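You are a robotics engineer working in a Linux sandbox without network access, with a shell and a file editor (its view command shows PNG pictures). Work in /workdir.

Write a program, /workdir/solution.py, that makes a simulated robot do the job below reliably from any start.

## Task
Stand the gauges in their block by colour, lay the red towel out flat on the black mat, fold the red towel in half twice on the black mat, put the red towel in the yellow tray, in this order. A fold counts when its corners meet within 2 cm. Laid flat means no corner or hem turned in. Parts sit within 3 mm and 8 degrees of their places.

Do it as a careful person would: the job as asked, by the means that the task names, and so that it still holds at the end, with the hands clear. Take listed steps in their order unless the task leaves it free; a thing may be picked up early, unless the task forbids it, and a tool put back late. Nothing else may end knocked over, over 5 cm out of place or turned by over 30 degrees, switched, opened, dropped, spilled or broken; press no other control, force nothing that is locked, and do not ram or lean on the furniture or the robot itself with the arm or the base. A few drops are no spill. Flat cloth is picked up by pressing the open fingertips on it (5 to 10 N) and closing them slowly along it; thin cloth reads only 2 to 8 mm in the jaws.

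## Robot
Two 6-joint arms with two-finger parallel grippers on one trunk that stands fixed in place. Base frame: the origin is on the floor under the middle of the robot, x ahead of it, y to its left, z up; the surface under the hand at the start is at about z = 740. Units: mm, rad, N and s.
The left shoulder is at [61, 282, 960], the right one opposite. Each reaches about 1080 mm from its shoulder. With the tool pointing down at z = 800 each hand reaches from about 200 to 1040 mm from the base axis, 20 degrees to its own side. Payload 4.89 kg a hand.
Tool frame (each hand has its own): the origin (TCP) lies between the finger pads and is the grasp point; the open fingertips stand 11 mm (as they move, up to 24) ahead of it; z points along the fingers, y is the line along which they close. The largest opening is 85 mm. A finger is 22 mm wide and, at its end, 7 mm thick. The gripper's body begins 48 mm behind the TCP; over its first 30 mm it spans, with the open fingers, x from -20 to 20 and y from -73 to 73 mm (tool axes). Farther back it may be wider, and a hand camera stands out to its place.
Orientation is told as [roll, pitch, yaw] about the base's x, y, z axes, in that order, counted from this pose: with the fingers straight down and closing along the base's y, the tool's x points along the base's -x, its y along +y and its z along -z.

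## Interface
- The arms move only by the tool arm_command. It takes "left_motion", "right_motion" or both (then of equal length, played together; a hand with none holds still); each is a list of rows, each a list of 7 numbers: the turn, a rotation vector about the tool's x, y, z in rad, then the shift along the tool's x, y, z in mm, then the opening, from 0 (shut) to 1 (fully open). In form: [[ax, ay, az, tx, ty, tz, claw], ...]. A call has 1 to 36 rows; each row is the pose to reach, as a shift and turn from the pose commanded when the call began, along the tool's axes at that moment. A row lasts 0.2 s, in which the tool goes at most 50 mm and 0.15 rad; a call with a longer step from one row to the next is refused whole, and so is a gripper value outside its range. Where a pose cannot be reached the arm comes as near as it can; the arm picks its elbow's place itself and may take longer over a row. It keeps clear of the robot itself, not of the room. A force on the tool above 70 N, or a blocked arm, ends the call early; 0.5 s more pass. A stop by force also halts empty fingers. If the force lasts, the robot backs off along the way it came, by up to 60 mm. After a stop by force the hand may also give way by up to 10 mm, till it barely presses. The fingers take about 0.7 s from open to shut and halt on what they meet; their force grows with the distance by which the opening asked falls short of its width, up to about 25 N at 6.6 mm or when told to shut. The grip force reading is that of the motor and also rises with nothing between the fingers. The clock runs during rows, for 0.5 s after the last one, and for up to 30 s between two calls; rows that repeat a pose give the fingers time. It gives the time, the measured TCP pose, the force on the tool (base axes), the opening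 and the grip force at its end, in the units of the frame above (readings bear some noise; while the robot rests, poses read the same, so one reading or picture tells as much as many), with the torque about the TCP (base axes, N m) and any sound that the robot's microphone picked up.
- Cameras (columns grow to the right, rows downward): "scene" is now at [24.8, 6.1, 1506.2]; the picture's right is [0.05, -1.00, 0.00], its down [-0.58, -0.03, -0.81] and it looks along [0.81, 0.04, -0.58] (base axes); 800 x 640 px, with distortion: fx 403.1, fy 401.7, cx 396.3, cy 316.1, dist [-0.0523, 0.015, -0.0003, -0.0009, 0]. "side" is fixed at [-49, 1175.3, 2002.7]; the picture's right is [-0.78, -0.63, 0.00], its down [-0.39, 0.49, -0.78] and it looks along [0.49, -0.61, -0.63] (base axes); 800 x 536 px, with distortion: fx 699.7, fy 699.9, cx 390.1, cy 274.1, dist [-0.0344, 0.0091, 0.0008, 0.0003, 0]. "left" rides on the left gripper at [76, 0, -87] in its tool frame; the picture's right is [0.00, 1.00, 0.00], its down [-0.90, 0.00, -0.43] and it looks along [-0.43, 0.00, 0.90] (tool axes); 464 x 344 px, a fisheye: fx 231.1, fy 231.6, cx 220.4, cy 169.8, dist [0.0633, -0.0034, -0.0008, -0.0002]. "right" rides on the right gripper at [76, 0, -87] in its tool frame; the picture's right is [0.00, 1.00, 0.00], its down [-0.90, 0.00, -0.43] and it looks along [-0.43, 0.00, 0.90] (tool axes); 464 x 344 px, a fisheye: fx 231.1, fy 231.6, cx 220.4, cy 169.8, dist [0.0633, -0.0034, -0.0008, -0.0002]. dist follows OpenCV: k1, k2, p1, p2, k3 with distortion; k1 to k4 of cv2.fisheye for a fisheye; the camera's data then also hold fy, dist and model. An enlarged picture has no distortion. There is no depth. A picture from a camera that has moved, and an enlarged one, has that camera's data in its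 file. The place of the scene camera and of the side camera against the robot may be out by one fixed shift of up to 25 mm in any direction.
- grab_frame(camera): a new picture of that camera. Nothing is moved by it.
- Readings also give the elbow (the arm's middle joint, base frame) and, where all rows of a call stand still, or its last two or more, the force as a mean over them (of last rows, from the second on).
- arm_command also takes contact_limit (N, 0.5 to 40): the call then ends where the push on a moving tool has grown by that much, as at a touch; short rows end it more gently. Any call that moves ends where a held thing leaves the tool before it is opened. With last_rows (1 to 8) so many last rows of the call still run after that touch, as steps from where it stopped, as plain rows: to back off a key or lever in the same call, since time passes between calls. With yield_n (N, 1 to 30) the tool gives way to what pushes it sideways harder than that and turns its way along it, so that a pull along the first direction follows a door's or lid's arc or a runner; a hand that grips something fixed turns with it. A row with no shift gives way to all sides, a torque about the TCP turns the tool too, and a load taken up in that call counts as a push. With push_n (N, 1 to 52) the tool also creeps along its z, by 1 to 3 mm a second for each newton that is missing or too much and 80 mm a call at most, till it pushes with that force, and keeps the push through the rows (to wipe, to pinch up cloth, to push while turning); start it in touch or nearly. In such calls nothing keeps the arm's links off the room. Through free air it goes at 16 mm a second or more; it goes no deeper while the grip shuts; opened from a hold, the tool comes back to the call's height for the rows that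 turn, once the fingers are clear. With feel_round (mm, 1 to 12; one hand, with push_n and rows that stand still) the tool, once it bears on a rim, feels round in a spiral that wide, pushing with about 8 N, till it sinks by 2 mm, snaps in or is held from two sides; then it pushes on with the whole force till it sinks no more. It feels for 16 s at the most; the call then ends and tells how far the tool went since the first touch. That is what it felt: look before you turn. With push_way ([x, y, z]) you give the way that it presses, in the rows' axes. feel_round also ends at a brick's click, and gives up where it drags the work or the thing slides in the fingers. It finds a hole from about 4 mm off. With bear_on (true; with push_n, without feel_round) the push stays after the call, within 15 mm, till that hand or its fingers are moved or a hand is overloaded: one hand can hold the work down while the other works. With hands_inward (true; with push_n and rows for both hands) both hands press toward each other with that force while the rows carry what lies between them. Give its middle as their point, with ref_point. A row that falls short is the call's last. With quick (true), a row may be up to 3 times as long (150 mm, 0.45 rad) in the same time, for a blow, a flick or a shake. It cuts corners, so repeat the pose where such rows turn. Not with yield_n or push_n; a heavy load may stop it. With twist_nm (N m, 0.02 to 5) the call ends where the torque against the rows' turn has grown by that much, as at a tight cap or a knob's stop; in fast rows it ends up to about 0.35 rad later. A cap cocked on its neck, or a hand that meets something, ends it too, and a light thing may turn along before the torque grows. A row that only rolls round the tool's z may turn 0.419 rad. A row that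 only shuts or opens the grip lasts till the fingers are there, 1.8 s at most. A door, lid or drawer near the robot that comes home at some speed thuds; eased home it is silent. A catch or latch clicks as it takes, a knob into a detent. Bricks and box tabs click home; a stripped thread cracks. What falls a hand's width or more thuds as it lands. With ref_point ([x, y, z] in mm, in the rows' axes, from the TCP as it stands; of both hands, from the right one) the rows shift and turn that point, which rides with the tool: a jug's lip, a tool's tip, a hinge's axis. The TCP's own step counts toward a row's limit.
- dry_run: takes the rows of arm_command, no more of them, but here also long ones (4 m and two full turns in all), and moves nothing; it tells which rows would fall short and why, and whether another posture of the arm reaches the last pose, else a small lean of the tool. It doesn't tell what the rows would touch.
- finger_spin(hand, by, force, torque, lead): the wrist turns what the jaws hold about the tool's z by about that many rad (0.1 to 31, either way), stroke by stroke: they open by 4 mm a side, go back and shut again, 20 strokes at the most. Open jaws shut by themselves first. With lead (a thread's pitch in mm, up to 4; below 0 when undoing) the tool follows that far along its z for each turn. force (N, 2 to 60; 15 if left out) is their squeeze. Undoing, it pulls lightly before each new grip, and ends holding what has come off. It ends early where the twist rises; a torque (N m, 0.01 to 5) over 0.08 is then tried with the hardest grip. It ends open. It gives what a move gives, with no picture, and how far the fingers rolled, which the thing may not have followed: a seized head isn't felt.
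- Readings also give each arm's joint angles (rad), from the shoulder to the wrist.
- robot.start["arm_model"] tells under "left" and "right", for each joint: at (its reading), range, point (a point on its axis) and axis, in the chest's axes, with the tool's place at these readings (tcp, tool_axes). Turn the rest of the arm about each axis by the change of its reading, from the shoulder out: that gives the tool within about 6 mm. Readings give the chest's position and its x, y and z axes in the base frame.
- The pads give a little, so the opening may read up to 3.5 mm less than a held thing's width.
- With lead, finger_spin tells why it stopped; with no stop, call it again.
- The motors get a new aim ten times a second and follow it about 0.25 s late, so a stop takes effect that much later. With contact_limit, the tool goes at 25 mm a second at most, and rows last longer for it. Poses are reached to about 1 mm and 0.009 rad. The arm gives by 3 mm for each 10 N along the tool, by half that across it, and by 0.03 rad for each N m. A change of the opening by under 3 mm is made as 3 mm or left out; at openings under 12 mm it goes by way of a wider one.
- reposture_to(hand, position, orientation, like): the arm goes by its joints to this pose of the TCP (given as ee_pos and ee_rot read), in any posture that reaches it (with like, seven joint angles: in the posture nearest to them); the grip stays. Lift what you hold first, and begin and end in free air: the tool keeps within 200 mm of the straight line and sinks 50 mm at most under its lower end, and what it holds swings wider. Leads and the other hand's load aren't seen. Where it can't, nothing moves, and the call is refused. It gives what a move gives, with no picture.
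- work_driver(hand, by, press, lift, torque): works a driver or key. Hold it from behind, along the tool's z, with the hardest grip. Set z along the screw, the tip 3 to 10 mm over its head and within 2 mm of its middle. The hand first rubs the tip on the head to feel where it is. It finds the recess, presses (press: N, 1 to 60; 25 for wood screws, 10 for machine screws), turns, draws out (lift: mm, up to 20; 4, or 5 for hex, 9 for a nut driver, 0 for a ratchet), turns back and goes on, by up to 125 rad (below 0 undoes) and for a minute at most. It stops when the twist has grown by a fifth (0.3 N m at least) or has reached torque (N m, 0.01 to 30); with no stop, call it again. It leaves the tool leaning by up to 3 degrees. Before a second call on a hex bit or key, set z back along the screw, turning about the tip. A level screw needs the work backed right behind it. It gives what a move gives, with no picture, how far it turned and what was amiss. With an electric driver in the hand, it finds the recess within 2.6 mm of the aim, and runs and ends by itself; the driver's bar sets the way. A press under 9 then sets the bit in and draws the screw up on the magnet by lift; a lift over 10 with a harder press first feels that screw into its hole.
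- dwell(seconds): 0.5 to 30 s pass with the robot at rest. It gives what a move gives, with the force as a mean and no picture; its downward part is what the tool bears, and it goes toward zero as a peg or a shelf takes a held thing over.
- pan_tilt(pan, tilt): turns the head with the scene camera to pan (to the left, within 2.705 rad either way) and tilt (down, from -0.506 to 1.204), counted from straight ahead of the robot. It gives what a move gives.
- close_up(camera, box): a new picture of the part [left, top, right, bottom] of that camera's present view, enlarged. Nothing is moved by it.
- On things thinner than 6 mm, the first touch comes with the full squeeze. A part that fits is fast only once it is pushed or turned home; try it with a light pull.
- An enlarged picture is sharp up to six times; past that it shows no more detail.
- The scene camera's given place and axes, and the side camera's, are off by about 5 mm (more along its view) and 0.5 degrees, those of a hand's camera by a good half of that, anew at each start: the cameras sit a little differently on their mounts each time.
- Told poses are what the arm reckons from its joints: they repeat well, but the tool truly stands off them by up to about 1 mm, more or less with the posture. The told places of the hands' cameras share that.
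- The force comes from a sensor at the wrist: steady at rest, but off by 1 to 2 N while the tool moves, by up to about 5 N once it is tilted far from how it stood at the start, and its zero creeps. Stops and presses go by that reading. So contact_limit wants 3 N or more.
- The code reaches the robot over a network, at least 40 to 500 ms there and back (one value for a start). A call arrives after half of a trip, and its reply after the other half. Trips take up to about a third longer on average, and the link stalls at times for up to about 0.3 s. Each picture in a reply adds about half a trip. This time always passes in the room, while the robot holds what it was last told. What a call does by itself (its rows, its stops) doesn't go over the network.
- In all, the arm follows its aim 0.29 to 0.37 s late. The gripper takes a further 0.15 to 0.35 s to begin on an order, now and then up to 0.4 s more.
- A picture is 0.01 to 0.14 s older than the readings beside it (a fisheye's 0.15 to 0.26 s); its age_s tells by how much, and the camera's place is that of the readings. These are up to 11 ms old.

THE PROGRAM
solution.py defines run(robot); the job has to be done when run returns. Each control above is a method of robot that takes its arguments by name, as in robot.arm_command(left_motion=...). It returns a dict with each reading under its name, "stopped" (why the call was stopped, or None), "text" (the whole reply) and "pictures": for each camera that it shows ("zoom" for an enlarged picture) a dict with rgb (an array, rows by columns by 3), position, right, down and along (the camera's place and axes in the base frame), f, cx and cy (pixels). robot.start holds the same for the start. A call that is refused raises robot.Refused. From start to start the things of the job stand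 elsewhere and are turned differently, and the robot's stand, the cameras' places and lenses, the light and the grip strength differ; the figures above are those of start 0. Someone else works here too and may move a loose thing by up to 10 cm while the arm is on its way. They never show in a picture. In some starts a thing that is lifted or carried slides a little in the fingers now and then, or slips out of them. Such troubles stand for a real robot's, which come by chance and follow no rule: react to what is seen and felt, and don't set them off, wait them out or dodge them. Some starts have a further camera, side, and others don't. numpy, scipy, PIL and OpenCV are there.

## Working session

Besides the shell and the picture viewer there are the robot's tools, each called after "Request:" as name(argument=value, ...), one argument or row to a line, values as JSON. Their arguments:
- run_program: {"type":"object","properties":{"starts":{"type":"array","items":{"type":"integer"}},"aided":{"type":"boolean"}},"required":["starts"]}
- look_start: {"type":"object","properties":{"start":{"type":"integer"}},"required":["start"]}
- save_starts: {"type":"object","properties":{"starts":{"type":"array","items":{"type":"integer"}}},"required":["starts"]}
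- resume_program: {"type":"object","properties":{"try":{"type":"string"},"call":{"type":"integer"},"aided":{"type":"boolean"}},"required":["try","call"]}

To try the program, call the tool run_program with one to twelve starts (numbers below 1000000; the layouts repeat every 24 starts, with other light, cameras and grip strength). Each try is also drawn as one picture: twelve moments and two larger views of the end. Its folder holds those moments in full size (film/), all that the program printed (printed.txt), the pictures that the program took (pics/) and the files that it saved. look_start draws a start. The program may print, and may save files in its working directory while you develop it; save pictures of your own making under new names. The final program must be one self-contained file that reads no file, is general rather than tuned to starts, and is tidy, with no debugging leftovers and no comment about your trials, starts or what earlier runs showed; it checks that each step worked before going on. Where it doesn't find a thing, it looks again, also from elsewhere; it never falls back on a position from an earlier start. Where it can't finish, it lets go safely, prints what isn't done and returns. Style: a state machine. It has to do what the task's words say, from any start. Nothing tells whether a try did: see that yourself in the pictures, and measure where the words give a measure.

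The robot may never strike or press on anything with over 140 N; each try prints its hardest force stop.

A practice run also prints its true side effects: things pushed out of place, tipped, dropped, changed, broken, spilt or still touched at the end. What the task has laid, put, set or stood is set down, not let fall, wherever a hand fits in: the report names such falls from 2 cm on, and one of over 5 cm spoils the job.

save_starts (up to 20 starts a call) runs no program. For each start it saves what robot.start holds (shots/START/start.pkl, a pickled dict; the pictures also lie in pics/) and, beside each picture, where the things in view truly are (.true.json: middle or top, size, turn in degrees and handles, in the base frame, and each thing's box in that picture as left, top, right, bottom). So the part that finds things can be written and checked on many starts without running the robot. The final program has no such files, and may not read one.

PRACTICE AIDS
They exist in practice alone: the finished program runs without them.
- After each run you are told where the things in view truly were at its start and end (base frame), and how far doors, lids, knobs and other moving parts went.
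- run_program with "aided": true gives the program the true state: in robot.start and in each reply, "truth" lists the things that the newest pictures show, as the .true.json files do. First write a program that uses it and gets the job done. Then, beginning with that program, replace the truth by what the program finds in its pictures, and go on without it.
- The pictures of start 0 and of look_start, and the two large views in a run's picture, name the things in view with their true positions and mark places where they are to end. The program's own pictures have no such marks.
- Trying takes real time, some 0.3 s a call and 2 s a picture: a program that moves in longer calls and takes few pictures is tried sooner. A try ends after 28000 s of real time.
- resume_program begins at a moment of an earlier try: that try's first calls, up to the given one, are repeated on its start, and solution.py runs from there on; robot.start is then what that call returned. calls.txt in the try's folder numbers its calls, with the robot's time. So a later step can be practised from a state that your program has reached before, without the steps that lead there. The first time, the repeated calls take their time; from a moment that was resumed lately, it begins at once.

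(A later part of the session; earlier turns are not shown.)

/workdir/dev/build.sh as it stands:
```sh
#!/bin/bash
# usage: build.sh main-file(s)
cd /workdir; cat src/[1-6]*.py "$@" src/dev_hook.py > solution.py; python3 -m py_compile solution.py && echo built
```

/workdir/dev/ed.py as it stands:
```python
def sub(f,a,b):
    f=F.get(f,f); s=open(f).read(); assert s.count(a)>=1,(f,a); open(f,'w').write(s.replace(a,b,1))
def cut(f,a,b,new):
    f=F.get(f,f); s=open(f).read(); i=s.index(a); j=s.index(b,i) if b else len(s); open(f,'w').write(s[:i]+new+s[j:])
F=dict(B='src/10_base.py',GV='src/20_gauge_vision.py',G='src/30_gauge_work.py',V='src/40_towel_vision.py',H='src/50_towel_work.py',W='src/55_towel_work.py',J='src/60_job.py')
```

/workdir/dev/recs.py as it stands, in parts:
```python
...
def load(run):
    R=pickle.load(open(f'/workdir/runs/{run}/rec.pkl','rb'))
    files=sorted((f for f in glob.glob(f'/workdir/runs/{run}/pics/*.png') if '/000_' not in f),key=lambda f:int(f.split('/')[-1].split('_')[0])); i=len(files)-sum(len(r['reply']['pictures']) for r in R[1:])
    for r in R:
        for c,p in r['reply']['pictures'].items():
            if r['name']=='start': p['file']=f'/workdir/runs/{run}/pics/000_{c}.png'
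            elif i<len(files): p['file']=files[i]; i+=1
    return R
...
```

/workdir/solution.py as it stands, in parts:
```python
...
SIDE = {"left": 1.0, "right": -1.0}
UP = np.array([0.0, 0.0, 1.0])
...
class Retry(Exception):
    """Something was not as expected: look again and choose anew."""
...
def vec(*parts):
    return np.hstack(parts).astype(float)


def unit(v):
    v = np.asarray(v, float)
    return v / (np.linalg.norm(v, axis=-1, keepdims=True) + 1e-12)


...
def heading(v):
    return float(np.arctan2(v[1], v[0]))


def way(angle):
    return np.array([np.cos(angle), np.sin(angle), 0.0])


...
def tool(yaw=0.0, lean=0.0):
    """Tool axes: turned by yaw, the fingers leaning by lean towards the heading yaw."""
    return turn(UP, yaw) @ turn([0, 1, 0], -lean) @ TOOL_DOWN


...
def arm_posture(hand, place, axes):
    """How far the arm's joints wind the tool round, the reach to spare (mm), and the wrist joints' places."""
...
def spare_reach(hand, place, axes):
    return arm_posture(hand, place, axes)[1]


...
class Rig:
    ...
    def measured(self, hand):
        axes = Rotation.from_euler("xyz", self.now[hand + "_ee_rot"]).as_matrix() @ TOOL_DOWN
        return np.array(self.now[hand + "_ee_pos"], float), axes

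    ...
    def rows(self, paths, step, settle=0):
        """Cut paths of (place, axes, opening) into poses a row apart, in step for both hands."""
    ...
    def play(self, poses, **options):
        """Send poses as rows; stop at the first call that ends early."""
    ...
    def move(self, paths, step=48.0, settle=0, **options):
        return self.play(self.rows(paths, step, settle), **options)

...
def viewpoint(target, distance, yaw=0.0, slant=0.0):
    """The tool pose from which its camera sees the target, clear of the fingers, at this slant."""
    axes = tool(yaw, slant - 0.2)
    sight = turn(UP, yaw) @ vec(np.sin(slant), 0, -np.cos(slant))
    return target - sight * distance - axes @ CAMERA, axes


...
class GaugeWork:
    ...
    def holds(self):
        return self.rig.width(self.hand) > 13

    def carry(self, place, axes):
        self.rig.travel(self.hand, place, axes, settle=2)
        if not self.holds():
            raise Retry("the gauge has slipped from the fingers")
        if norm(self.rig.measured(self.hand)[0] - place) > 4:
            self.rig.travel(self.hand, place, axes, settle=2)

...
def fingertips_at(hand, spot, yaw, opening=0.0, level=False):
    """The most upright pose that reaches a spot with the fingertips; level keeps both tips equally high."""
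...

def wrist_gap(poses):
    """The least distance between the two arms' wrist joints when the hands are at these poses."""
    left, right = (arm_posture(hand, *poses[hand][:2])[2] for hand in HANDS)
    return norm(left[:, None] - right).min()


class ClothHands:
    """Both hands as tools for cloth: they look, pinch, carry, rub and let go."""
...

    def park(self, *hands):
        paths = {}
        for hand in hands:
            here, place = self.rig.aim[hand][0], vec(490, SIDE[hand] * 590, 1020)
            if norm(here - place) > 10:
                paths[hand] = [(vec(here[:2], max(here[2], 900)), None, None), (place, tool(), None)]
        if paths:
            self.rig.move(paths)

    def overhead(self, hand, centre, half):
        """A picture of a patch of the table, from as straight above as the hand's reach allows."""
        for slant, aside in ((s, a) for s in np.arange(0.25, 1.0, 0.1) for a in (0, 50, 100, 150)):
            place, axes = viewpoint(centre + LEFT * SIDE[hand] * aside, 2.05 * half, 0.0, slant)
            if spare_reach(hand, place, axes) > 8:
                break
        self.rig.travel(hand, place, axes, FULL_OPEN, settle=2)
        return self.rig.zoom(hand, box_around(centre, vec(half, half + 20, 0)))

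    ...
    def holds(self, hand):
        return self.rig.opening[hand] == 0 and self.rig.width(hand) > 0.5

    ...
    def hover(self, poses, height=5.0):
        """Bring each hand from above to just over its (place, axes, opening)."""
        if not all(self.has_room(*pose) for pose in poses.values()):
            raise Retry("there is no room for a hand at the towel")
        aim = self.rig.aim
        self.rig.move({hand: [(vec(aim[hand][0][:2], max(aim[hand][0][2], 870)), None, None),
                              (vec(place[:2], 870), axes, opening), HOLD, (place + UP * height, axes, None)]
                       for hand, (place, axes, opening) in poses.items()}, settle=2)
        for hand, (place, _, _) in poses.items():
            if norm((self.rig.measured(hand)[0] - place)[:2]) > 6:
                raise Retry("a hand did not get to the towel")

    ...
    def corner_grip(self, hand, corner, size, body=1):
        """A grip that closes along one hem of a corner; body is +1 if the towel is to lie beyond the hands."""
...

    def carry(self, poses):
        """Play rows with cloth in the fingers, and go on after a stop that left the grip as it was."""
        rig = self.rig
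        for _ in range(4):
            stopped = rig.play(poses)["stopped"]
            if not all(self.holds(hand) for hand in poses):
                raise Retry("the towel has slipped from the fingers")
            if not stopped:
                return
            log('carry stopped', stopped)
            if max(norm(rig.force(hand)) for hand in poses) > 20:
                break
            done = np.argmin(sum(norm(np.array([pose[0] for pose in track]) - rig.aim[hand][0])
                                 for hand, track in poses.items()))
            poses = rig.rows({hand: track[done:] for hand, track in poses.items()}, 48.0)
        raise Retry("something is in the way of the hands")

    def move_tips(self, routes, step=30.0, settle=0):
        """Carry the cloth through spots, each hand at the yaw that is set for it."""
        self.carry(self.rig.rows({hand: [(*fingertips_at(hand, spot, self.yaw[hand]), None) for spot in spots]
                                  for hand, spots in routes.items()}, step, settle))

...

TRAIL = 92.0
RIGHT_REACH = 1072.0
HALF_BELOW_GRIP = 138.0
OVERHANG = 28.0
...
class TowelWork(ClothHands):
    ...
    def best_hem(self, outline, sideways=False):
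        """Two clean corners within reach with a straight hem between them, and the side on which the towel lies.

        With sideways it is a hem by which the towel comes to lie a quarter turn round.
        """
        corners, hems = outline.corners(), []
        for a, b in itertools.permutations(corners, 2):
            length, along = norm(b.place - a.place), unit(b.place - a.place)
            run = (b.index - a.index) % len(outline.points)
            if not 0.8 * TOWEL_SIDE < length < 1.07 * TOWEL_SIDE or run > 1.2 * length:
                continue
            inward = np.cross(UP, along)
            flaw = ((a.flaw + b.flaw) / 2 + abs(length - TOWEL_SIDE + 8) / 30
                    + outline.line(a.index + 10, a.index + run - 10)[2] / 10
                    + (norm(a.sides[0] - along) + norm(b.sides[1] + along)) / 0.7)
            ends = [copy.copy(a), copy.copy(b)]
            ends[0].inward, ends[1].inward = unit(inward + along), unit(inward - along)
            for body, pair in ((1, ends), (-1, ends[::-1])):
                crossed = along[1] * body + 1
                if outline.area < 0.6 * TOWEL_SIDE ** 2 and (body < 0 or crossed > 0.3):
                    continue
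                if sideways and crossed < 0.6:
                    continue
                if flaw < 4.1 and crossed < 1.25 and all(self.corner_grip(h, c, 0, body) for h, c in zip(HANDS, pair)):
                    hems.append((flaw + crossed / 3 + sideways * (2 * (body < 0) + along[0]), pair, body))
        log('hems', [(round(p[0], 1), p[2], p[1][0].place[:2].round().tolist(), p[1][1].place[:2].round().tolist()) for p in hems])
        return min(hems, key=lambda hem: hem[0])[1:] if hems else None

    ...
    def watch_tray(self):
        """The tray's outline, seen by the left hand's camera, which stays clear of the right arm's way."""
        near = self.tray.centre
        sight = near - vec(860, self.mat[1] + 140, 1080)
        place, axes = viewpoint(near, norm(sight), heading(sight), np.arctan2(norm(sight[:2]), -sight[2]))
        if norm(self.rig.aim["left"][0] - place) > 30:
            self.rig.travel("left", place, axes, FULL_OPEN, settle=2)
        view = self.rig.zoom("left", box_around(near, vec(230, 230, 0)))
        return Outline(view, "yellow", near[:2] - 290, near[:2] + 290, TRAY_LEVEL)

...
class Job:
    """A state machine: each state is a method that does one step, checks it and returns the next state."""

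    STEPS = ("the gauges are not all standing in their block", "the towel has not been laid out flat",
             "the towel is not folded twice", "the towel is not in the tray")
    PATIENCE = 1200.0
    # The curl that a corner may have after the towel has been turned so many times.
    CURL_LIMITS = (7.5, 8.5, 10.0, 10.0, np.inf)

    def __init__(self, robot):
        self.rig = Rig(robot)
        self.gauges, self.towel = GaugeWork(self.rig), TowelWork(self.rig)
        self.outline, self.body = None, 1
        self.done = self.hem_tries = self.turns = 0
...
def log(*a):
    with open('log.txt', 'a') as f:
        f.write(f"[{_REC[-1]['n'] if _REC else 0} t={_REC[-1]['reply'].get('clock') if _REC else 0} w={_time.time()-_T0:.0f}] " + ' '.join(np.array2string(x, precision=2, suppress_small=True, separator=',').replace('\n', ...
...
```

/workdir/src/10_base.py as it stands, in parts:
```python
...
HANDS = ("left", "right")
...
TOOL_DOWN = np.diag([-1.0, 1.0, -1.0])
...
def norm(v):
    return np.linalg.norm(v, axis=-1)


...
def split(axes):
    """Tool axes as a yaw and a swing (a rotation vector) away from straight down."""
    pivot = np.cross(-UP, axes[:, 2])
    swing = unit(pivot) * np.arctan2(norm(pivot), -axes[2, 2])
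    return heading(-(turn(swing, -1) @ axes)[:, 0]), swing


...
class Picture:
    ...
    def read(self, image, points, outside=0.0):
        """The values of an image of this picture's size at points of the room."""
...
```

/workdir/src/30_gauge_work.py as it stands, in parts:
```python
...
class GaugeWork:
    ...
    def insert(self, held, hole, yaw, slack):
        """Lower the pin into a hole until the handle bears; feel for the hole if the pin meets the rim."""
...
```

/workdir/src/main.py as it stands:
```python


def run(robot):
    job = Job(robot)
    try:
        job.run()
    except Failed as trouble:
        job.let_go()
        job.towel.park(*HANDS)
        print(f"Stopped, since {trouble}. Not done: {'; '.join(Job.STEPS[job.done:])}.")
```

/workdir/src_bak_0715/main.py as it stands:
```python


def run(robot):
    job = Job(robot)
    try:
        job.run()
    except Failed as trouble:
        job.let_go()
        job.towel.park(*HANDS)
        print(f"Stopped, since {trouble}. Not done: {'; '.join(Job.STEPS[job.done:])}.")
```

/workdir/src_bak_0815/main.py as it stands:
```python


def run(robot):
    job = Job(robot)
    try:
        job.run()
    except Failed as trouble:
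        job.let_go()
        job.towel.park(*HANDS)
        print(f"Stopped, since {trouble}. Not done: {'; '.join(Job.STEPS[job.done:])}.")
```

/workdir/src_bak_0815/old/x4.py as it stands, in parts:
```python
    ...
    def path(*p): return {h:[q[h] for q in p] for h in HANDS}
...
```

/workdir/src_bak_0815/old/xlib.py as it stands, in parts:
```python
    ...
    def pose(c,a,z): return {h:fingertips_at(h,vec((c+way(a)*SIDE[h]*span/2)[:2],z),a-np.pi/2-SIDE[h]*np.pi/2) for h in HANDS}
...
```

```bash
cd /workdir && cat > dev/arr.py <<'EOF'
import sys,glob,re,pickle,collections,numpy as np
sys.path.insert(0,'/workdir'); from solution import *
E=[]
for f in sorted(sum((glob.glob(f'/workdir/runs/{r}*/rec.pkl') for r in sys.argv[1:]),[])):
    now={}
    for r in pickle.load(open(f,'rb')):
        old=dict(now); now.update(r['reply'])
        if r['name']!='arm_command' or r['reply'].get('stopped') or any('motion' not in k for k in r['args']): continue
        for h in HANDS:
            if h+'_motion' in r['args']:
                A=Rotation.from_euler('xyz',old[h+'_ee_rot']).as_matrix()@TOOL_DOWN
                row=r['args'][h+'_motion'][-1]; goal=np.array(old[h+'_ee_pos'])+A@row[3:6]
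                E.append((norm(goal-now[h+'_ee_pos']),f.split('/')[-2],r['n'],h,row[6],len(r['args'][h+'_motion']),goal.round()))
E.sort(key=lambda e:-e[0]); print(len(E),np.percentile([e[0] for e in E],[50,90,99,99.9]))
for e in [e for e in E if e[4]==0][:16]: print(e)
print()
for e in [e for e in E if e[4]>0][:16]: print(e)
EOF
python3 dev/arr.py 043 045 046 047
```

```text
13755 [  0.78214144   2.68801083   4.80577428 101.08110794]
(np.float64(325.06261991586075), '047_start96', 231, 'right', 0.0, 16, array([ 780.,  -77., 1124.]))
(np.float64(288.1071100590257), '047_start96', 231, 'left', 0.0, 16, array([ 780.,  138., 1124.]))
(np.float64(18.962040382732702), '047_start96', 236, 'left', 0.0, 8, array([652.,  72., 784.]))
(np.float64(18.95662370307759), '047_start96', 234, 'left', 0.0, 36, array([732.,  73., 825.]))
(np.float64(18.759460812323997), '047_start96', 234, 'right', 0.0, 36, array([732., -12., 825.]))
(np.float64(17.88991551272339), '047_start96', 236, 'right', 0.0, 8, array([652., -12., 784.]))
(np.float64(13.130079839689015), '043_start66', 404, 'right', 0.0, 27, array([ 760., -280.,  794.]))
(np.float64(10.079298990064423), '043_start66', 346, 'right', 0.0, 5, array([ 710., -159.,  974.]))
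(np.float64(9.558722866104125), '043_start66', 441, 'right', 0.0, 5, array([692., -74., 974.]))
(np.float64(8.89711747522093), '043_start66', 497, 'right', 0.0, 5, array([756., 215., 976.]))
(np.float64(8.136744115600596), '043_start66', 455, 'right', 0.0, 5, array([646.,  88., 974.]))
(np.float64(6.562853326626116), '043_start66', 403, 'right', 0.0, 17, array([ 725.,  135., 1212.]))
(np.float64(6.065343160296203), '043_start61', 430, 'right', 0.0, 3, array([908.,  91., 785.]))
(np.float64(5.925779276092952), '045_start81', 270, 'right', 0.0, 3, array([ 655., -143.,  784.]))
(np.float64(5.758658064431114), '046_start88', 340, 'right', 0.0, 3, array([782., -11., 781.]))
(np.float64(5.605354582896695), '046_start85', 263, 'right', 0.0, 3, array([ 856., -168.,  783.]))

(np.float64(832.3365858761236), '045_start81', 291, 'left', 0.5882352941176471, 19, array([ 490.,  590., 1021.]))
(np.float64(822.1646854493323), '047_start98', 230, 'right', 0.4235294117647059, 28, array([ 490., -590., 1020.]))
(np.float64(629.5704170305341), '047_start96', 239, 'right', 1.0, 15, array([ 490., -590., 1020.]))
(np.float64(545.8900347139526), '047_start98', 230, 'left', 0.4235294117647059, 28, array([ 490.,  590., 1020.]))
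(np.float64(438.53433160928233), '045_start81', 291, 'right', 0.4647058823529412, 19, array([ 490., -590., 1020.]))
(np.float64(300.30469878488134), '047_start98', 234, 'left', 1.0, 10, array([ 730.,   -4., 1137.]))
(np.float64(206.87230431791318), '047_start98', 232, 'left', 1.0, 10, array([ 760.,    7., 1037.]))
(np.float64(188.98057266105948), '045_start81', 295, 'right', 1.0, 21, array([ 726., -214., 1056.]))
(np.float64(111.98840921299941), '045_start81', 287, 'left', 0.5882352941176471, 13, array([ 696., -222.,  772.]))
(np.float64(110.21389876218832), '046_start86', 268, 'right', 1.0, 20, array([801., -78., 761.]))
(np.float64(103.46812537512892), '045_start81', 502, 'left', 0.5647058823529412, 32, array([648., 150., 770.]))
(np.float64(101.66996987535475), '045_start81', 496, 'left', 0.5647058823529412, 32, array([651., 149., 771.]))
(np.float64(100.8889858709417), '045_start81', 502, 'right', 0.5647058823529412, 32, array([896., 118., 770.]))
(np.float64(100.28993735258584), '045_start81', 490, 'left', 0.5647058823529412, 32, array([653., 148., 772.]))
(np.float64(99.55238121018274), '047_start98', 223, 'left', 0.5647058823529412, 32, array([633., 130., 769.]))
(np.float64(96.22971084116712), '045_start81', 293, 'right', 1.0, 21, array([ 750., -222.,  957.]))
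```

```bash
cd /workdir && cat > dev/cl.py <<'EOF'
import sys,pickle,numpy as np
R=pickle.load(open(f'/workdir/runs/{sys.argv[1]}/rec.pkl','rb')); now={}
for r in R:
    now.update(r['reply'])
    if int(sys.argv[2])<=r['n']<=int(sys.argv[3]):
        print(r['n'],r['name'],[(k[0],len(v)) if 'motion' in k else k for k,v in r['args'].items()],'L',np.round(now['left_ee_pos']),np.round(now['left_ee_rot'],2),'R',np.round(now['right_ee_pos']),np.round(now['right_ee_rot'],2))
        t=r['reply'].get('text','')
        for l in t.split('\n'):
            if any(w in l for w in ('short','clear','other arm','reach','stopped')): print('     ',l[:330])
EOF
python3 dev/cl.py 047_start98 220 241; grep -n "^\[2[23][0-9] " runs/047_start98/log.txt | cut -c1-220
```

```text
220 arm_command [('l', 16)] L [ 769.   31. 1066.] [ 0.   -0.05  0.01] R [ 492. -592. 1022.] [-0.01  0.    0.01]
221 close_up ['camera', 'box'] L [ 769.   31. 1066.] [ 0.   -0.05  0.01] R [ 492. -592. 1022.] [-0.01  0.    0.01]
222 arm_command [('l', 15)] L [ 486.  589. 1021.] [ 0.   -0.    0.01] R [ 492. -592. 1022.] [-0.01  0.    0.01]
223 arm_command [('l', 32), ('r', 32)] L [632. 133. 869.] [ 0.    0.   -0.04] R [899. 120. 844.] [-0.01  0.52  3.1 ]
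      left hand out of reach, approached as far as the arm can: row 28 (row 28: the arm would meet the other arm; short by 34.0 mm and 0.0 rad)
      right hand out of reach, approached as far as the arm can: row 28 (row 28: the arm would meet the other arm; short by 5.0 mm and 0.0 rad)
224 arm_command [('l', 18), ('r', 18), 'push_n', 'bear_on'] L [632. 133. 828.] [ 0.    0.   -0.04] R [918. 119. 808.] [-0.01  0.52  3.1 ]
225 arm_command [('l', 3), ('r', 3)] L [632. 134. 843.] [ 0.    0.   -0.04] R [912. 115. 823.] [-0.01  0.52  3.1 ]
226 arm_command [('l', 5), ('r', 5)] L [730. 133. 842.] [ 0.    0.   -0.04] R [940.  76. 823.] [-0.01  0.52  3.1 ]
227 arm_command [('l', 13), ('r', 13), 'contact_limit'] L [730. 133. 781.] [ 0.    0.   -0.04] R [940.  76. 782.] [-0.01  0.52  3.1 ]
228 arm_command [('l', 7), ('r', 7)] L [730. 133. 781.] [ 0.    0.   -0.04] R [940.  76. 782.] [-0.01  0.52  3.1 ]
229 arm_command [('l', 7), ('r', 7)] L [730. 133. 812.] [ 0.    0.   -0.04] R [928.  77. 803.] [-0.01  0.52  3.1 ]
      right hand out of reach, approached as far as the arm can: row 2 (row 2: the arm would meet the other arm; short by 6.0 mm and 0.0 rad)
230 arm_command [('l', 28), ('r', 28)] L [730. 133. 841.] [ 0.    0.   -0.04] R [929.  76. 822.] [-0.01  0.52  3.1 ]
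      right hand out of reach, approached as far as the arm can: row 1 (row 1: the arm would meet the other arm; short by 13.0 mm and 0.0 rad)
231 grab_frame ['camera'] L [730. 133. 841.] [ 0.    0.   -0.04] R [929.  76. 822.] [-0.01  0.52  3.1 ]
232 arm_command [('l', 10)] L [730. 134. 876.] [ 0.    0.   -0.04] R [929.  76. 822.] [-0.01  0.52  3.1 ]
      left hand out of reach, approached as far as the arm can: row 2 (row 2: the arm would meet the other arm; short by 14.0 mm and 0.0 rad)
233 close_up ['camera', 'box'] L [730. 134. 876.] [ 0.    0.   -0.04] R [929.  76. 822.] [-0.01  0.52  3.1 ]
234 arm_command [('l', 10)] L [729. 136. 871.] [ 0.02  0.01 -0.03] R [929.  76. 825.] [-0.01  0.52  3.1 ]
      left hand out of reach, approached as far as the arm can: row 1 (row 1: the arm would meet the other arm; short by 14.0 mm and 0.0 rad)
235 close_up ['camera', 'box'] L [729. 136. 871.] [ 0.02  0.01 -0.03] R [929.  76. 825.] [-0.01  0.52  3.1 ]
236 arm_command [('l', 12)] L [ 493.  591. 1018.] [-0.01 -0.01 -0.01] R [929.  76. 822.] [-0.01  0.52  3.1 ]
237 arm_command [('l', 19), ('r', 19)] L [633. 121. 768.] [ 0.    0.   -0.03] R [901. 112. 771.] [0.   0.48 3.11]
238 arm_command [('l', 18), ('r', 18), 'push_n', 'bear_on'] L [633. 119. 768.] [-0.01 -0.   -0.03] R [905. 111. 769.] [0.01 0.48 3.12]
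      stopped in row 11 (right hand): the held thing left the tool; the commanded pose is now the measured one
239 arm_command [('l', 18), ('r', 18), 'push_n', 'bear_on'] L [634. 119. 769.] [-0.02 -0.   -0.04] R [907. 110. 770.] [0.01 0.48 3.11]
      stopped in row 10 (right hand): the held thing left the tool; the commanded pose is now the measured one
240 arm_command [('l', 18), ('r', 18), 'push_n', 'bear_on'] L [635. 118. 769.] [-0.02 -0.   -0.04] R [909. 110. 770.] [0.01 0.49 3.11]
241 arm_command [('l', 3), ('r', 3)] L [634. 119. 779.] [-0.01  0.   -0.04] R [910. 109. 780.] [0.01 0.48 3.11]
117:[221 t=None w=1334] outline left 0.84 True | [[911,-151,743],[922,145,743],[620,161,745],[683,-134,747]] 0.83
118:[221 t=None w=1334] STATE judge_towel
119:[221 t=None w=1334] quad [[923.0, 149.0], [622.0, 161.0], [620.0, -168.0], [921.0, -152.0]] len [301.,301.,329.,301.] gap [ 1., 3.,59., 8.] bulge 40.34 rough [ 7.3,22.9,28. ,20. ]
120:[221 t=None w=1334] STATE open_towel
121:[221 t=None w=1334] hems [(np.float64(2.2), -1, [926.0, 149.0], [915.0, -151.0]), (np.float64(2.1), 1, [926.0, 149.0], [618.0, 161.0]), (np.float64(2.1), -1, [618.0, 161.0], [926.0, 149.0])]
122:[225 t=600.9 w=1353] pinched [('left', array([632., 134., 819.]), 0.0), ('right', array([924., 114., 796.]), 0.0)] | [[911,-151,743],[922,145,743],[620,161,745],[683,-134,747]] 0.83
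123:[225 t=600.9 w=1353] RETRY the fingers did not catch the towel 
124:[229 t=611.0 w=1366] STATE find_towel
125:[233 t=None w=1375] outline left 0.76 False | [[911,-151,743],[922,145,743],[620,161,745],[683,-134,747]] 0.83
126:[235 t=None w=1378] outline left 0.78 False | [[911,-151,743],[922,145,743],[620,161,745],[683,-134,747]] 0.83
127:[235 t=None w=1378] STATE judge_towel
128:[235 t=None w=1378] quad [[927.0, 149.0], [622.0, 159.0], [621.0, -173.0], [914.0, -154.0]] len [303.,305.,332.,294.] gap [ 4., 1.,57.,11.] bulge 126.70 rough [14.1,21.4,32.9,37. ]
129:[235 t=None w=1378] STATE open_towel
130:[235 t=None w=1378] hems [(np.float64(1.9), 1, [927.0, 148.0], [618.0, 157.0]), (np.float64(1.9), -1, [618.0, 157.0], [927.0, 148.0])]
```

```bash
cd /workdir && python3 dev/cl.py 045_start81 285 297 | cut -c1-400; python3 dev/cl.py 046_start86 266 271 | cut -c1-400; python3 dev/cl.py 045_start81 489 491 | cut -c1-400; grep -n "^\[2[89][0-9] " runs/045_start81/log.txt | cut -c1-200
```

```text
285 arm_command [('l', 16)] L [ 752.  -23. 1048.] [-0.01 -0.05  0.  ] R [ 760. -284.  794.] [0.   0.   2.36]
286 close_up ['camera', 'box'] L [ 752.  -23. 1048.] [-0.01 -0.05  0.  ] R [ 760. -284.  794.] [0.   0.   2.36]
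287 arm_command [('l', 13)] L [ 700. -206.  883.] [-0.  -0.  -0.2] R [ 760. -284.  794.] [0.   0.   2.36]
      left hand out of reach, approached as far as the arm can: row 7 (row 7: the arm would meet the other arm; short by 17.0 mm and 0.017 rad)
288 arm_command [('r', 3), 'contact_limit'] L [ 700. -206.  883.] [ 0.  -0.  -0.2] R [ 760. -284.  782.] [0.   0.   2.36]
289 arm_command [('r', 7)] L [ 700. -206.  883.] [ 0.  -0.  -0.2] R [ 760. -284.  782.] [0.   0.   2.36]
290 arm_command [('r', 7)] L [ 700. -206.  883.] [ 0.  -0.  -0.2] R [ 760. -284.  858.] [0.   0.   2.36]
      right hand out of reach, approached as far as the arm can: row 6 (row 6: the arm would meet the other arm; short by 16.0 mm and 0.0 rad)
291 arm_command [('l', 19), ('r', 19)] L [ 700. -206.  900.] [-0.  -0.  -0.2] R [ 760. -284.  858.] [0.   0.   2.36]
      right hand out of reach, approached as far as the arm can: row 1 (row 1: the arm would meet the other arm; short by 42.0 mm and 0.0 rad)
292 grab_frame ['camera'] L [ 700. -206.  900.] [-0.  -0.  -0.2] R [ 760. -284.  858.] [0.   0.   2.36]
293 arm_command [('r', 21)] L [ 700. -206.  900.] [ 0.  -0.  -0.2] R [ 759. -284.  884.] [0.   0.   2.36]
      right hand out of reach, approached as far as the arm can: row 1 (row 1: the arm would meet the other arm; short by 7.0 mm and 0.0 rad)
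294 close_up ['camera', 'box'] L [ 700. -206.  900.] [ 0.  -0.  -0.2] R [ 759. -284.  884.] [0.   0.   2.36]
295 arm_command [('r', 21)] L [ 700. -206.  900.] [ 0.  -0.  -0.2] R [ 759. -284.  884.] [0.   0.   2.36]
      right hand out of reach, approached as far as the arm can: row 1 (row 1: the arm would meet the other arm; short by 6.0 mm and 0.0 rad)
296 close_up ['camera', 'box'] L [ 700. -206.  900.] [ 0.  -0.  -0.2] R [ 759. -284.  884.] [0.   0.   2.36]
297 arm_command [('l', 19)] L [ 488.  589. 1020.] [ 0. -0. -0.] R [ 759. -284.  884.] [0.   0.   2.36]
266 arm_command [('l', 17)] L [ 896.  -40. 1077.] [-0.   -0.83 -1.25] R [ 489. -590. 1020.] [ 0.  0. -0.]
267 close_up ['camera', 'box'] L [ 896.  -40. 1077.] [-0.   -0.83 -1.25] R [ 489. -590. 1020.] [ 0.  0. -0.]
268 arm_command [('r', 20)] L [ 896.  -39. 1077.] [-0.   -0.83 -1.25] R [800. -81. 871.] [-0.   -0.   -1.04]
      right hand out of reach, approached as far as the arm can: row 14 (row 14: the arm would meet the other arm; short by 4.0 mm and 0.0 rad)
269 arm_command [('r', 18), 'push_n', 'bear_on'] L [ 896.  -40. 1077.] [-0.   -0.83 -1.25] R [800. -82. 821.] [-0.    0.   -1.04]
270 arm_command [('r', 3)] L [ 896.  -40. 1077.] [-0.   -0.83 -1.25] R [800. -82. 837.] [-0.    0.   -1.04]
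271 arm_command [('r', 2)] L [ 896.  -40. 1077.] [-0.   -0.83 -1.25] R [800. -82. 837.] [-0.    0.   -1.04]
489 arm_command [('l', 15)] L [ 491.  590. 1018.] [-0.01 -0.01 -0.  ] R [ 490. -591. 1020.] [ 0. -0.  0.]
490 arm_command [('l', 32), ('r', 32)] L [650. 157. 872.] [-0.   -0.   -0.12] R [897. 117. 869.] [0.   0.56 3.02]
      left hand out of reach, approached as far as the arm can: row 26 (row 26: the arm would meet the other arm; short by 7.0 mm and 0.0 rad)
491 arm_command [('l', 26), ('r', 26)] L [ 492.  590. 1021.] [ 0.    0.   -0.01] R [ 488. -590. 1018.] [ 0. -0. -0.]
152:[281 t=746.1 w=2106] pinched [('right', array([ 689., -168.,  760.]), 3.5)] | [[741,-277,741],[752,-307,741],[740,-320,741],[747,-304,741]] 0.16
153:[286 t=None w=2212] outline left 0.17 False | [[738,-114,746],[756,-138,761],[768,-129,764],[731,-129,749]] 0.19
154:[286 t=None w=2212] tail 171.95
155:[286 t=None w=2212] next corner [ 739.34,-117.18, 743.  ] 2.21 9.58 170.72
156:[286 t=None w=2212] hem options [(13, array([ 678., -216.,  743.])), (6, array([ 773., -135.,  743.]))]
157:[287 t=768.0 w=2223] RETRY a hand did not get to the towel 
158:[290 t=773.8 w=2244] STATE find_towel
159:[294 t=None w=2250] outline right 0.18 False | [[736,-115,748],[751,-138,763],[764,-128,766],[730,-130,749]] 0.2
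160:[296 t=None w=2253] outline right 0.19 False | [[736,-115,748],[751,-138,763],[764,-128,766],[730,-130,749]] 0.2
161:[296 t=None w=2253] STATE judge_towel
162:[296 t=None w=2253] quad [[844.0, -196.0], [731.0, -112.0], [656.0, -244.0], [769.0, -328.0]] len [152.,142.,152.,141.] gap [4.,1.,5.,7.] bulge 8.22 rough [30.3,36.1,35.9,32.2]
163:[296 t=None w=2253] STATE open_towel
164:[296 t=None w=2253] hems []
```

```bash
cd /workdir && cat > dev/meet.py <<'EOF'
import sys,glob,re,pickle,numpy as np
for f in sorted(sum((glob.glob(f'/workdir/runs/{r}*/rec.pkl') for r in sys.argv[1:]),[])):
    S=[(int(m[1]),m[2]) for m in re.finditer(r'\[(\d+) [^\]]*\] STATE (\w+)',open(f.replace('rec.pkl','log.txt')).read())]
    now={}
    for r in pickle.load(open(f,'rb')):
        now.update(r['reply'])
        for l in r['reply'].get('text','').split('\n'):
            if 'out of reach' in l:
                st=[s for n,s in S if n<r['n']][-1]
                print(f.split('/')[-2][:3],f.split('/')[-2][9:],r['n'],st,[(k[0],len(v)) for k,v in r['args'].items() if 'motion' in k],'L',np.round(now['left_ee_pos']),'R',np.round(now['right_ee_pos']),l.replace('hand out of reach, approached as far as the arm can','')[:120])
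EOF
python3 dev/meet.py 043 045 046 047 | cut -c1-250
```

```text
045 81 287 open_towel [('l', 13)] L [ 700. -206.  883.] R [ 760. -284.  794.] left : row 7 (row 7: the arm would meet the other arm; short by 17.0 mm and 0.017 rad)
045 81 290 open_towel [('r', 7)] L [ 700. -206.  883.] R [ 760. -284.  858.] right : row 6 (row 6: the arm would meet the other arm; short by 16.0 mm and 0.0 rad)
045 81 291 find_towel [('l', 19), ('r', 19)] L [ 700. -206.  900.] R [ 760. -284.  858.] right : row 1 (row 1: the arm would meet the other arm; short by 42.0 mm and 0.0 rad)
045 81 293 find_towel [('r', 21)] L [ 700. -206.  900.] R [ 759. -284.  884.] right : row 1 (row 1: the arm would meet the other arm; short by 7.0 mm and 0.0 rad)
045 81 295 find_towel [('r', 21)] L [ 700. -206.  900.] R [ 759. -284.  884.] right : row 1 (row 1: the arm would meet the other arm; short by 6.0 mm and 0.0 rad)
045 81 490 open_towel [('l', 32), ('r', 32)] L [650. 157. 872.] R [897. 117. 869.] left : row 26 (row 26: the arm would meet the other arm; short by 7.0 mm and 0.0 rad)
045 81 496 open_towel [('l', 32), ('r', 32)] L [649. 158. 872.] R [896. 118. 867.] left : row 26 (row 26: the arm would meet the other arm; short by 9.0 mm and 0.0 rad)
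045 81 502 open_towel [('l', 32), ('r', 32)] L [648. 158. 873.] R [899. 118. 871.] left : row 26 (row 26: the arm would meet the other arm; short by 9.0 mm and 0.0 rad)
046 86 268 stow_towel [('r', 20)] L [ 896.  -39. 1077.] R [800. -81. 871.] right : row 14 (row 14: the arm would meet the other arm; short by 4.0 mm and 0.0 rad)
047 96 230 lay_towel [('l', 16), ('r', 16)] L [990. 159. 912.] R [724. 178. 912.] left : row 2 (row 2: the arm would meet the other arm; short by 13.0 mm and 0.07 rad)
047 96 230 lay_towel [('l', 16), ('r', 16)] L [990. 159. 912.] R [724. 178. 912.] right : row 2 (row 2: the arm would meet the other arm; short by 14.0 mm and 0.07 rad)
047 96 231 lay_towel [('l', 16), ('r', 16)] L [983. 157. 920.] R [726. 170. 920.] left : row 1 (row 1: the arm would meet the other arm; short by 3.0 mm and 0.017 rad)
047 96 235 lay_towel [('l', 7), ('r', 7)] L [734.  86. 811.] R [736. -18. 842.] left : row 1 (row 1: the arm would meet the other arm; short by 12.0 mm and 0.035 rad)
047 96 235 lay_towel [('l', 7), ('r', 7)] L [734.  86. 811.] R [736. -18. 842.] right : row 1 (row 1: the arm would meet the other arm; short by 26.0 mm and 0.087 rad)
047 96 238 lay_towel [('l', 5), ('r', 5)] L [651.  85. 784.] R [654. -18. 815.] right : row 2 (row 2: the arm would meet the other arm; short by 9.0 mm and 0.0 rad)
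047 96 239 lay_towel [('r', 15)] L [651.  85. 785.] R [654. -18. 815.] right : row 1 (row 1: the arm would meet the other arm; short by 43.0 mm and 0.0 rad)
047 96 240 lay_towel [('l', 18)] L [650.  89. 794.] R [656. -15. 821.] left : row 2 (row 2: the arm would meet the other arm; short by 23.0 mm and 0.0 rad)
047 96 242 lay_towel [('l', 17)] L [644.  98. 840.] R [660. -14. 855.] left : row 4 (row 4: the arm would meet the other arm; short by 12.0 mm and 0.07 rad)
047 98 223 open_towel [('l', 32), ('r', 32)] L [632. 133. 869.] R [899. 120. 844.] left : row 28 (row 28: the arm would meet the other arm; short by 34.0 mm and 0.0 rad)
047 98 223 open_towel [('l', 32), ('r', 32)] L [632. 133. 869.] R [899. 120. 844.] right : row 28 (row 28: the arm would meet the other arm; short by 5.0 mm and 0.0 rad)
047 98 229 open_towel [('l', 7), ('r', 7)] L [730. 133. 812.] R [928.  77. 803.] right : row 2 (row 2: the arm would meet the other arm; short by 6.0 mm and 0.0 rad)
047 98 230 find_towel [('l', 28), ('r', 28)] L [730. 133. 841.] R [929.  76. 822.] right : row 1 (row 1: the arm would meet the other arm; short by 13.0 mm and 0.0 rad)
047 98 232 find_towel [('l', 10)] L [730. 134. 876.] R [929.  76. 822.] left : row 2 (row 2: the arm would meet the other arm; short by 14.0 mm and 0.0 rad)
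047 98 234 find_towel [('l', 10)] L [729. 136. 871.] R [929.  76. 825.] left : row 1 (row 1: the arm would meet the other arm; short by 14.0 mm and 0.0 rad)
```

```bash
cd /workdir && cat > /tmp/e2.py <<'EOF'
exec(open('dev/ed.py').read())
cut('H','    def park(self, *hands):','    def overhead(','''    def park(self, *hands):
        """Bring the hands to their sides: together, or one by one if they are in each other's way."""
        for group, height in [(hands, 900)] + [([hand], 850) for hand in hands * 2]:
            paths = {}
            for hand in group:
                here, place = self.rig.aim[hand][0], vec(490, SIDE[hand] * 590, 1020)
                if norm(here - place) > 10:
                    paths[hand] = [(vec(here[:2], max(here[2], height)), None, None), (place, tool(), None)]
            if paths:
                self.rig.move(paths)

''')
sub('H','''            if norm((self.rig.measured(hand)[0] - place)[:2]) > 6:
''','''            off = self.rig.measured(hand)[0] - place - UP * height
            if norm(off[:2]) > 6 or off[2] > 15:
''')
cut('H','    def carry(self, poses):','    def move_tips(','''    def carry(self, poses):
        """Play rows with cloth in the fingers: go on if the cloth only shifted, back off from anything else."""
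        rig = self.rig
        for _ in range(4):
            stopped = rig.play(poses)["stopped"]
            if not all(self.holds(hand) for hand in poses):
                raise Retry("the towel has slipped from the fingers")
            misses = sum(norm(np.array([pose[0] for pose in track]) - rig.aim[hand][0])
                         for hand, track in poses.items())
            if not stopped and misses[-1] < 30:
                return
            log('carry stopped', stopped, misses[-1])
            done = int(misses.argmin())
            if "held thing" not in (stopped or ""):
                rig.move({hand: [track[max(done - 3, 0)]] for hand, track in poses.items()}, step=15)
                break
            poses = rig.rows({hand: track[done:] for hand, track in poses.items()}, 48.0)
        raise Retry("something is in the way of the hands")

''')
sub('H','''def wrist_gap(poses):
    """The least distance between the two arms' wrist joints when the hands are at these poses."""
    left, right = (arm_posture(hand, *poses[hand][:2])[2] for hand in HANDS)
''','''def wrist_gap(grips):
    """The least distance between the two arms' wrist joints when the hands take these (spot, yaw, opening)."""
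    left, right = (arm_posture(hand, *fingertips_at(hand, *grip, True))[2] for hand, grip in zip(HANDS, grips))
''')
sub('W','''                if flaw < 4.1 and crossed < 1.25 and all(self.corner_grip(h, c, 0, body) for h, c in zip(HANDS, pair)):
''','''                if flaw > 4.1 or crossed > 1.25:
                    continue
                grips = [self.corner_grip(hand, corner, 0, body) for hand, corner in zip(HANDS, pair)]
                if all(grips) and wrist_gap(grips) > WRIST_ROOM:
''')
sub('W','TRAIL = 92.0\n','TRAIL = 92.0\nWRIST_ROOM = 130.0\n')
sub('W','vec(860, self.mat[1] + 140, 1080)','vec(860, self.mat[1] + 180, 1095)')
sub('J','PATIENCE = 1200.0','PATIENCE = 1500.0')
EOF
python3 /tmp/e2.py && dev/build.sh src/main.py && cat > dev/wg2.py <<'EOF'
import sys,glob,re,numpy as np
sys.path.insert(0,'/workdir'); import solution as S
from solution import *
S.log=lambda *a:None
class C: pass
T=ClothHands(None); T.edge=600
for my in (-70,-20,30,80,130):
  for cx in (790,820,850):
    out=[]
    c=vec(cx,my,742); B,N3,N2,TT=[c+vec(a*162,b*162,0) for a,b in ((1,1),(-1,1),(-1,-1),(1,-1))]
    for name,pair,body in (('left Lfar',(B,N3),1),('left Lnear',(N3,B),-1),('right Lfar',(TT,N2),-1),('right Lnear',(N2,TT),1),('near',(N3,N2),1),('far',(B,TT),-1)):
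        g=[]
        for h,p in zip(HANDS,pair):
            k=C(); k.place=p; k.inward=unit(c-p); g.append(T.corner_grip(h,k,0,body))
        out.append((name,round(wrist_gap(g)) if all(g) else None))
    print(my,cx,out)
for my in (-70,-20,30,80,130):
    for tx,ty in ((1000,-380),(1090,-380),(1045,-450)):
        near=vec(tx,my+ty,742); sight=near-vec(860,my+180,1095)
        p,a=viewpoint(near,norm(sight),heading(sight),np.arctan2(norm(sight[:2]),-sight[2]))
        print(my,p.round(),round(spare_reach('left',p,a)),end=' | ')
    print()
EOF
python3 dev/wg2.py; grep -h "^\[.*\] tray" runs/047_start{86,94,95}/log.txt | cut -c1-150;  grep -h "^\[.*\] mat" runs/047_start{86,94,95}/log.txt | cut -c1-80
```

```text
built
-70 790 [('left Lfar', 157), ('left Lnear', 119), ('right Lfar', None), ('right Lnear', 180), ('near', 292), ('far', 334)]
-70 820 [('left Lfar', 133), ('left Lnear', 119), ('right Lfar', None), ('right Lnear', 181), ('near', 292), ('far', 444)]
-70 850 [('left Lfar', 116), ('left Lnear', None), ('right Lfar', None), ('right Lnear', 144), ('near', 292), ('far', None)]
-20 790 [('left Lfar', 174), ('left Lnear', None), ('right Lfar', None), ('right Lnear', 183), ('near', 292), ('far', 292)]
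-20 820 [('left Lfar', 147), ('left Lnear', None), ('right Lfar', None), ('right Lnear', 154), ('near', 292), ('far', 437)]
-20 850 [('left Lfar', 124), ('left Lnear', None), ('right Lfar', None), ('right Lnear', 130), ('near', 292), ('far', 264)]
30 790 [('left Lfar', 137), ('left Lnear', None), ('right Lfar', 120), ('right Lnear', 175), ('near', 292), ('far', 292)]
30 820 [('left Lfar', 189), ('left Lnear', None), ('right Lfar', None), ('right Lnear', 147), ('near', 292), ('far', 437)]
30 850 [('left Lfar', 137), ('left Lnear', None), ('right Lfar', None), ('right Lnear', 125), ('near', 292), ('far', None)]
80 790 [('left Lfar', 179), ('left Lnear', None), ('right Lfar', 122), ('right Lnear', 158), ('near', 292), ('far', 344)]
80 820 [('left Lfar', 179), ('left Lnear', None), ('right Lfar', 116), ('right Lnear', 133), ('near', 292), ('far', 442)]
80 850 [('left Lfar', 144), ('left Lnear', None), ('right Lfar', None), ('right Lnear', 114), ('near', 292), ('far', None)]
130 790 [('left Lfar', 179), ('left Lnear', None), ('right Lfar', 136), ('right Lnear', 136), ('near', 292), ('far', 395)]
130 820 [('left Lfar', 189), ('left Lnear', None), ('right Lfar', 119), ('right Lnear', 119), ('near', 292), ('far', 280)]
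130 850 [('left Lfar', 194), ('left Lnear', None), ('right Lfar', 115), ('right Lnear', 114), ('near', 292), ('far', None)]
-70 [ 888.   -2. 1091.] 51 | -70 [ 904.    3. 1094.] 59 | -70 [ 8.930e+02 -1.000e+00  1.098e+03] 58 | 
-20 [ 888.   48. 1091.] 64 | -20 [ 904.   53. 1094.] 73 | -20 [ 893.   49. 1098.] 71 | 
30 [ 888.   98. 1091.] 74 | 30 [ 904.  103. 1094.] 84 | 30 [ 893.   99. 1098.] 81 | 
80 [ 888.  148. 1091.] 80 | 80 [ 904.  153. 1094.] 91 | 80 [ 893.  149. 1098.] 86 | 
130 [ 888.  198. 1091.] 84 | 130 [ 904.  203. 1094.] 96 | 130 [ 893.  199. 1098.] 81 | 
[23 t=None w=58] tray [1033.82,-457.86] [275.57,255.18] 3.93 True [1039.0, -463.0, 744.0]
[266 t=None w=1605] tray [1044.39,-459.74] [249.23,281.88] 4.35 True [1039.0, -463.0, 744.0]
[23 t=None w=62] tray [1041.51,-345.68] [261.51,260.42] 21.12 True [1048.0, -356.0, 744.0]
[248 t=None w=1557] tray [1047.59,-357.81] [248.19,288.54] 20.89 True [1048.0, -356.0, 744.0]
[23 t=None w=57] tray [1054.  ,-347.06] [244.35,277.59] -11.85 True [1059.0, -357.0, 744.0]
[262 t=None w=1665] tray [1060.45,-354.2 ] [271.32,260.05] -11.84 True [1059.0, -357.0, 744.0]
[21 t=None w=51] mat [860.,-74.,742.] [852.,-70.,742.] {'name': 'black mat', 'to
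[21 t=None w=56] mat [844., 22.,742.] [852., 26.,742.] {'name': 'black mat', 'to
[21 t=None w=51] mat [852.,  2.,742.] [852., 30.,742.] {'name': 'black mat', 'to
```

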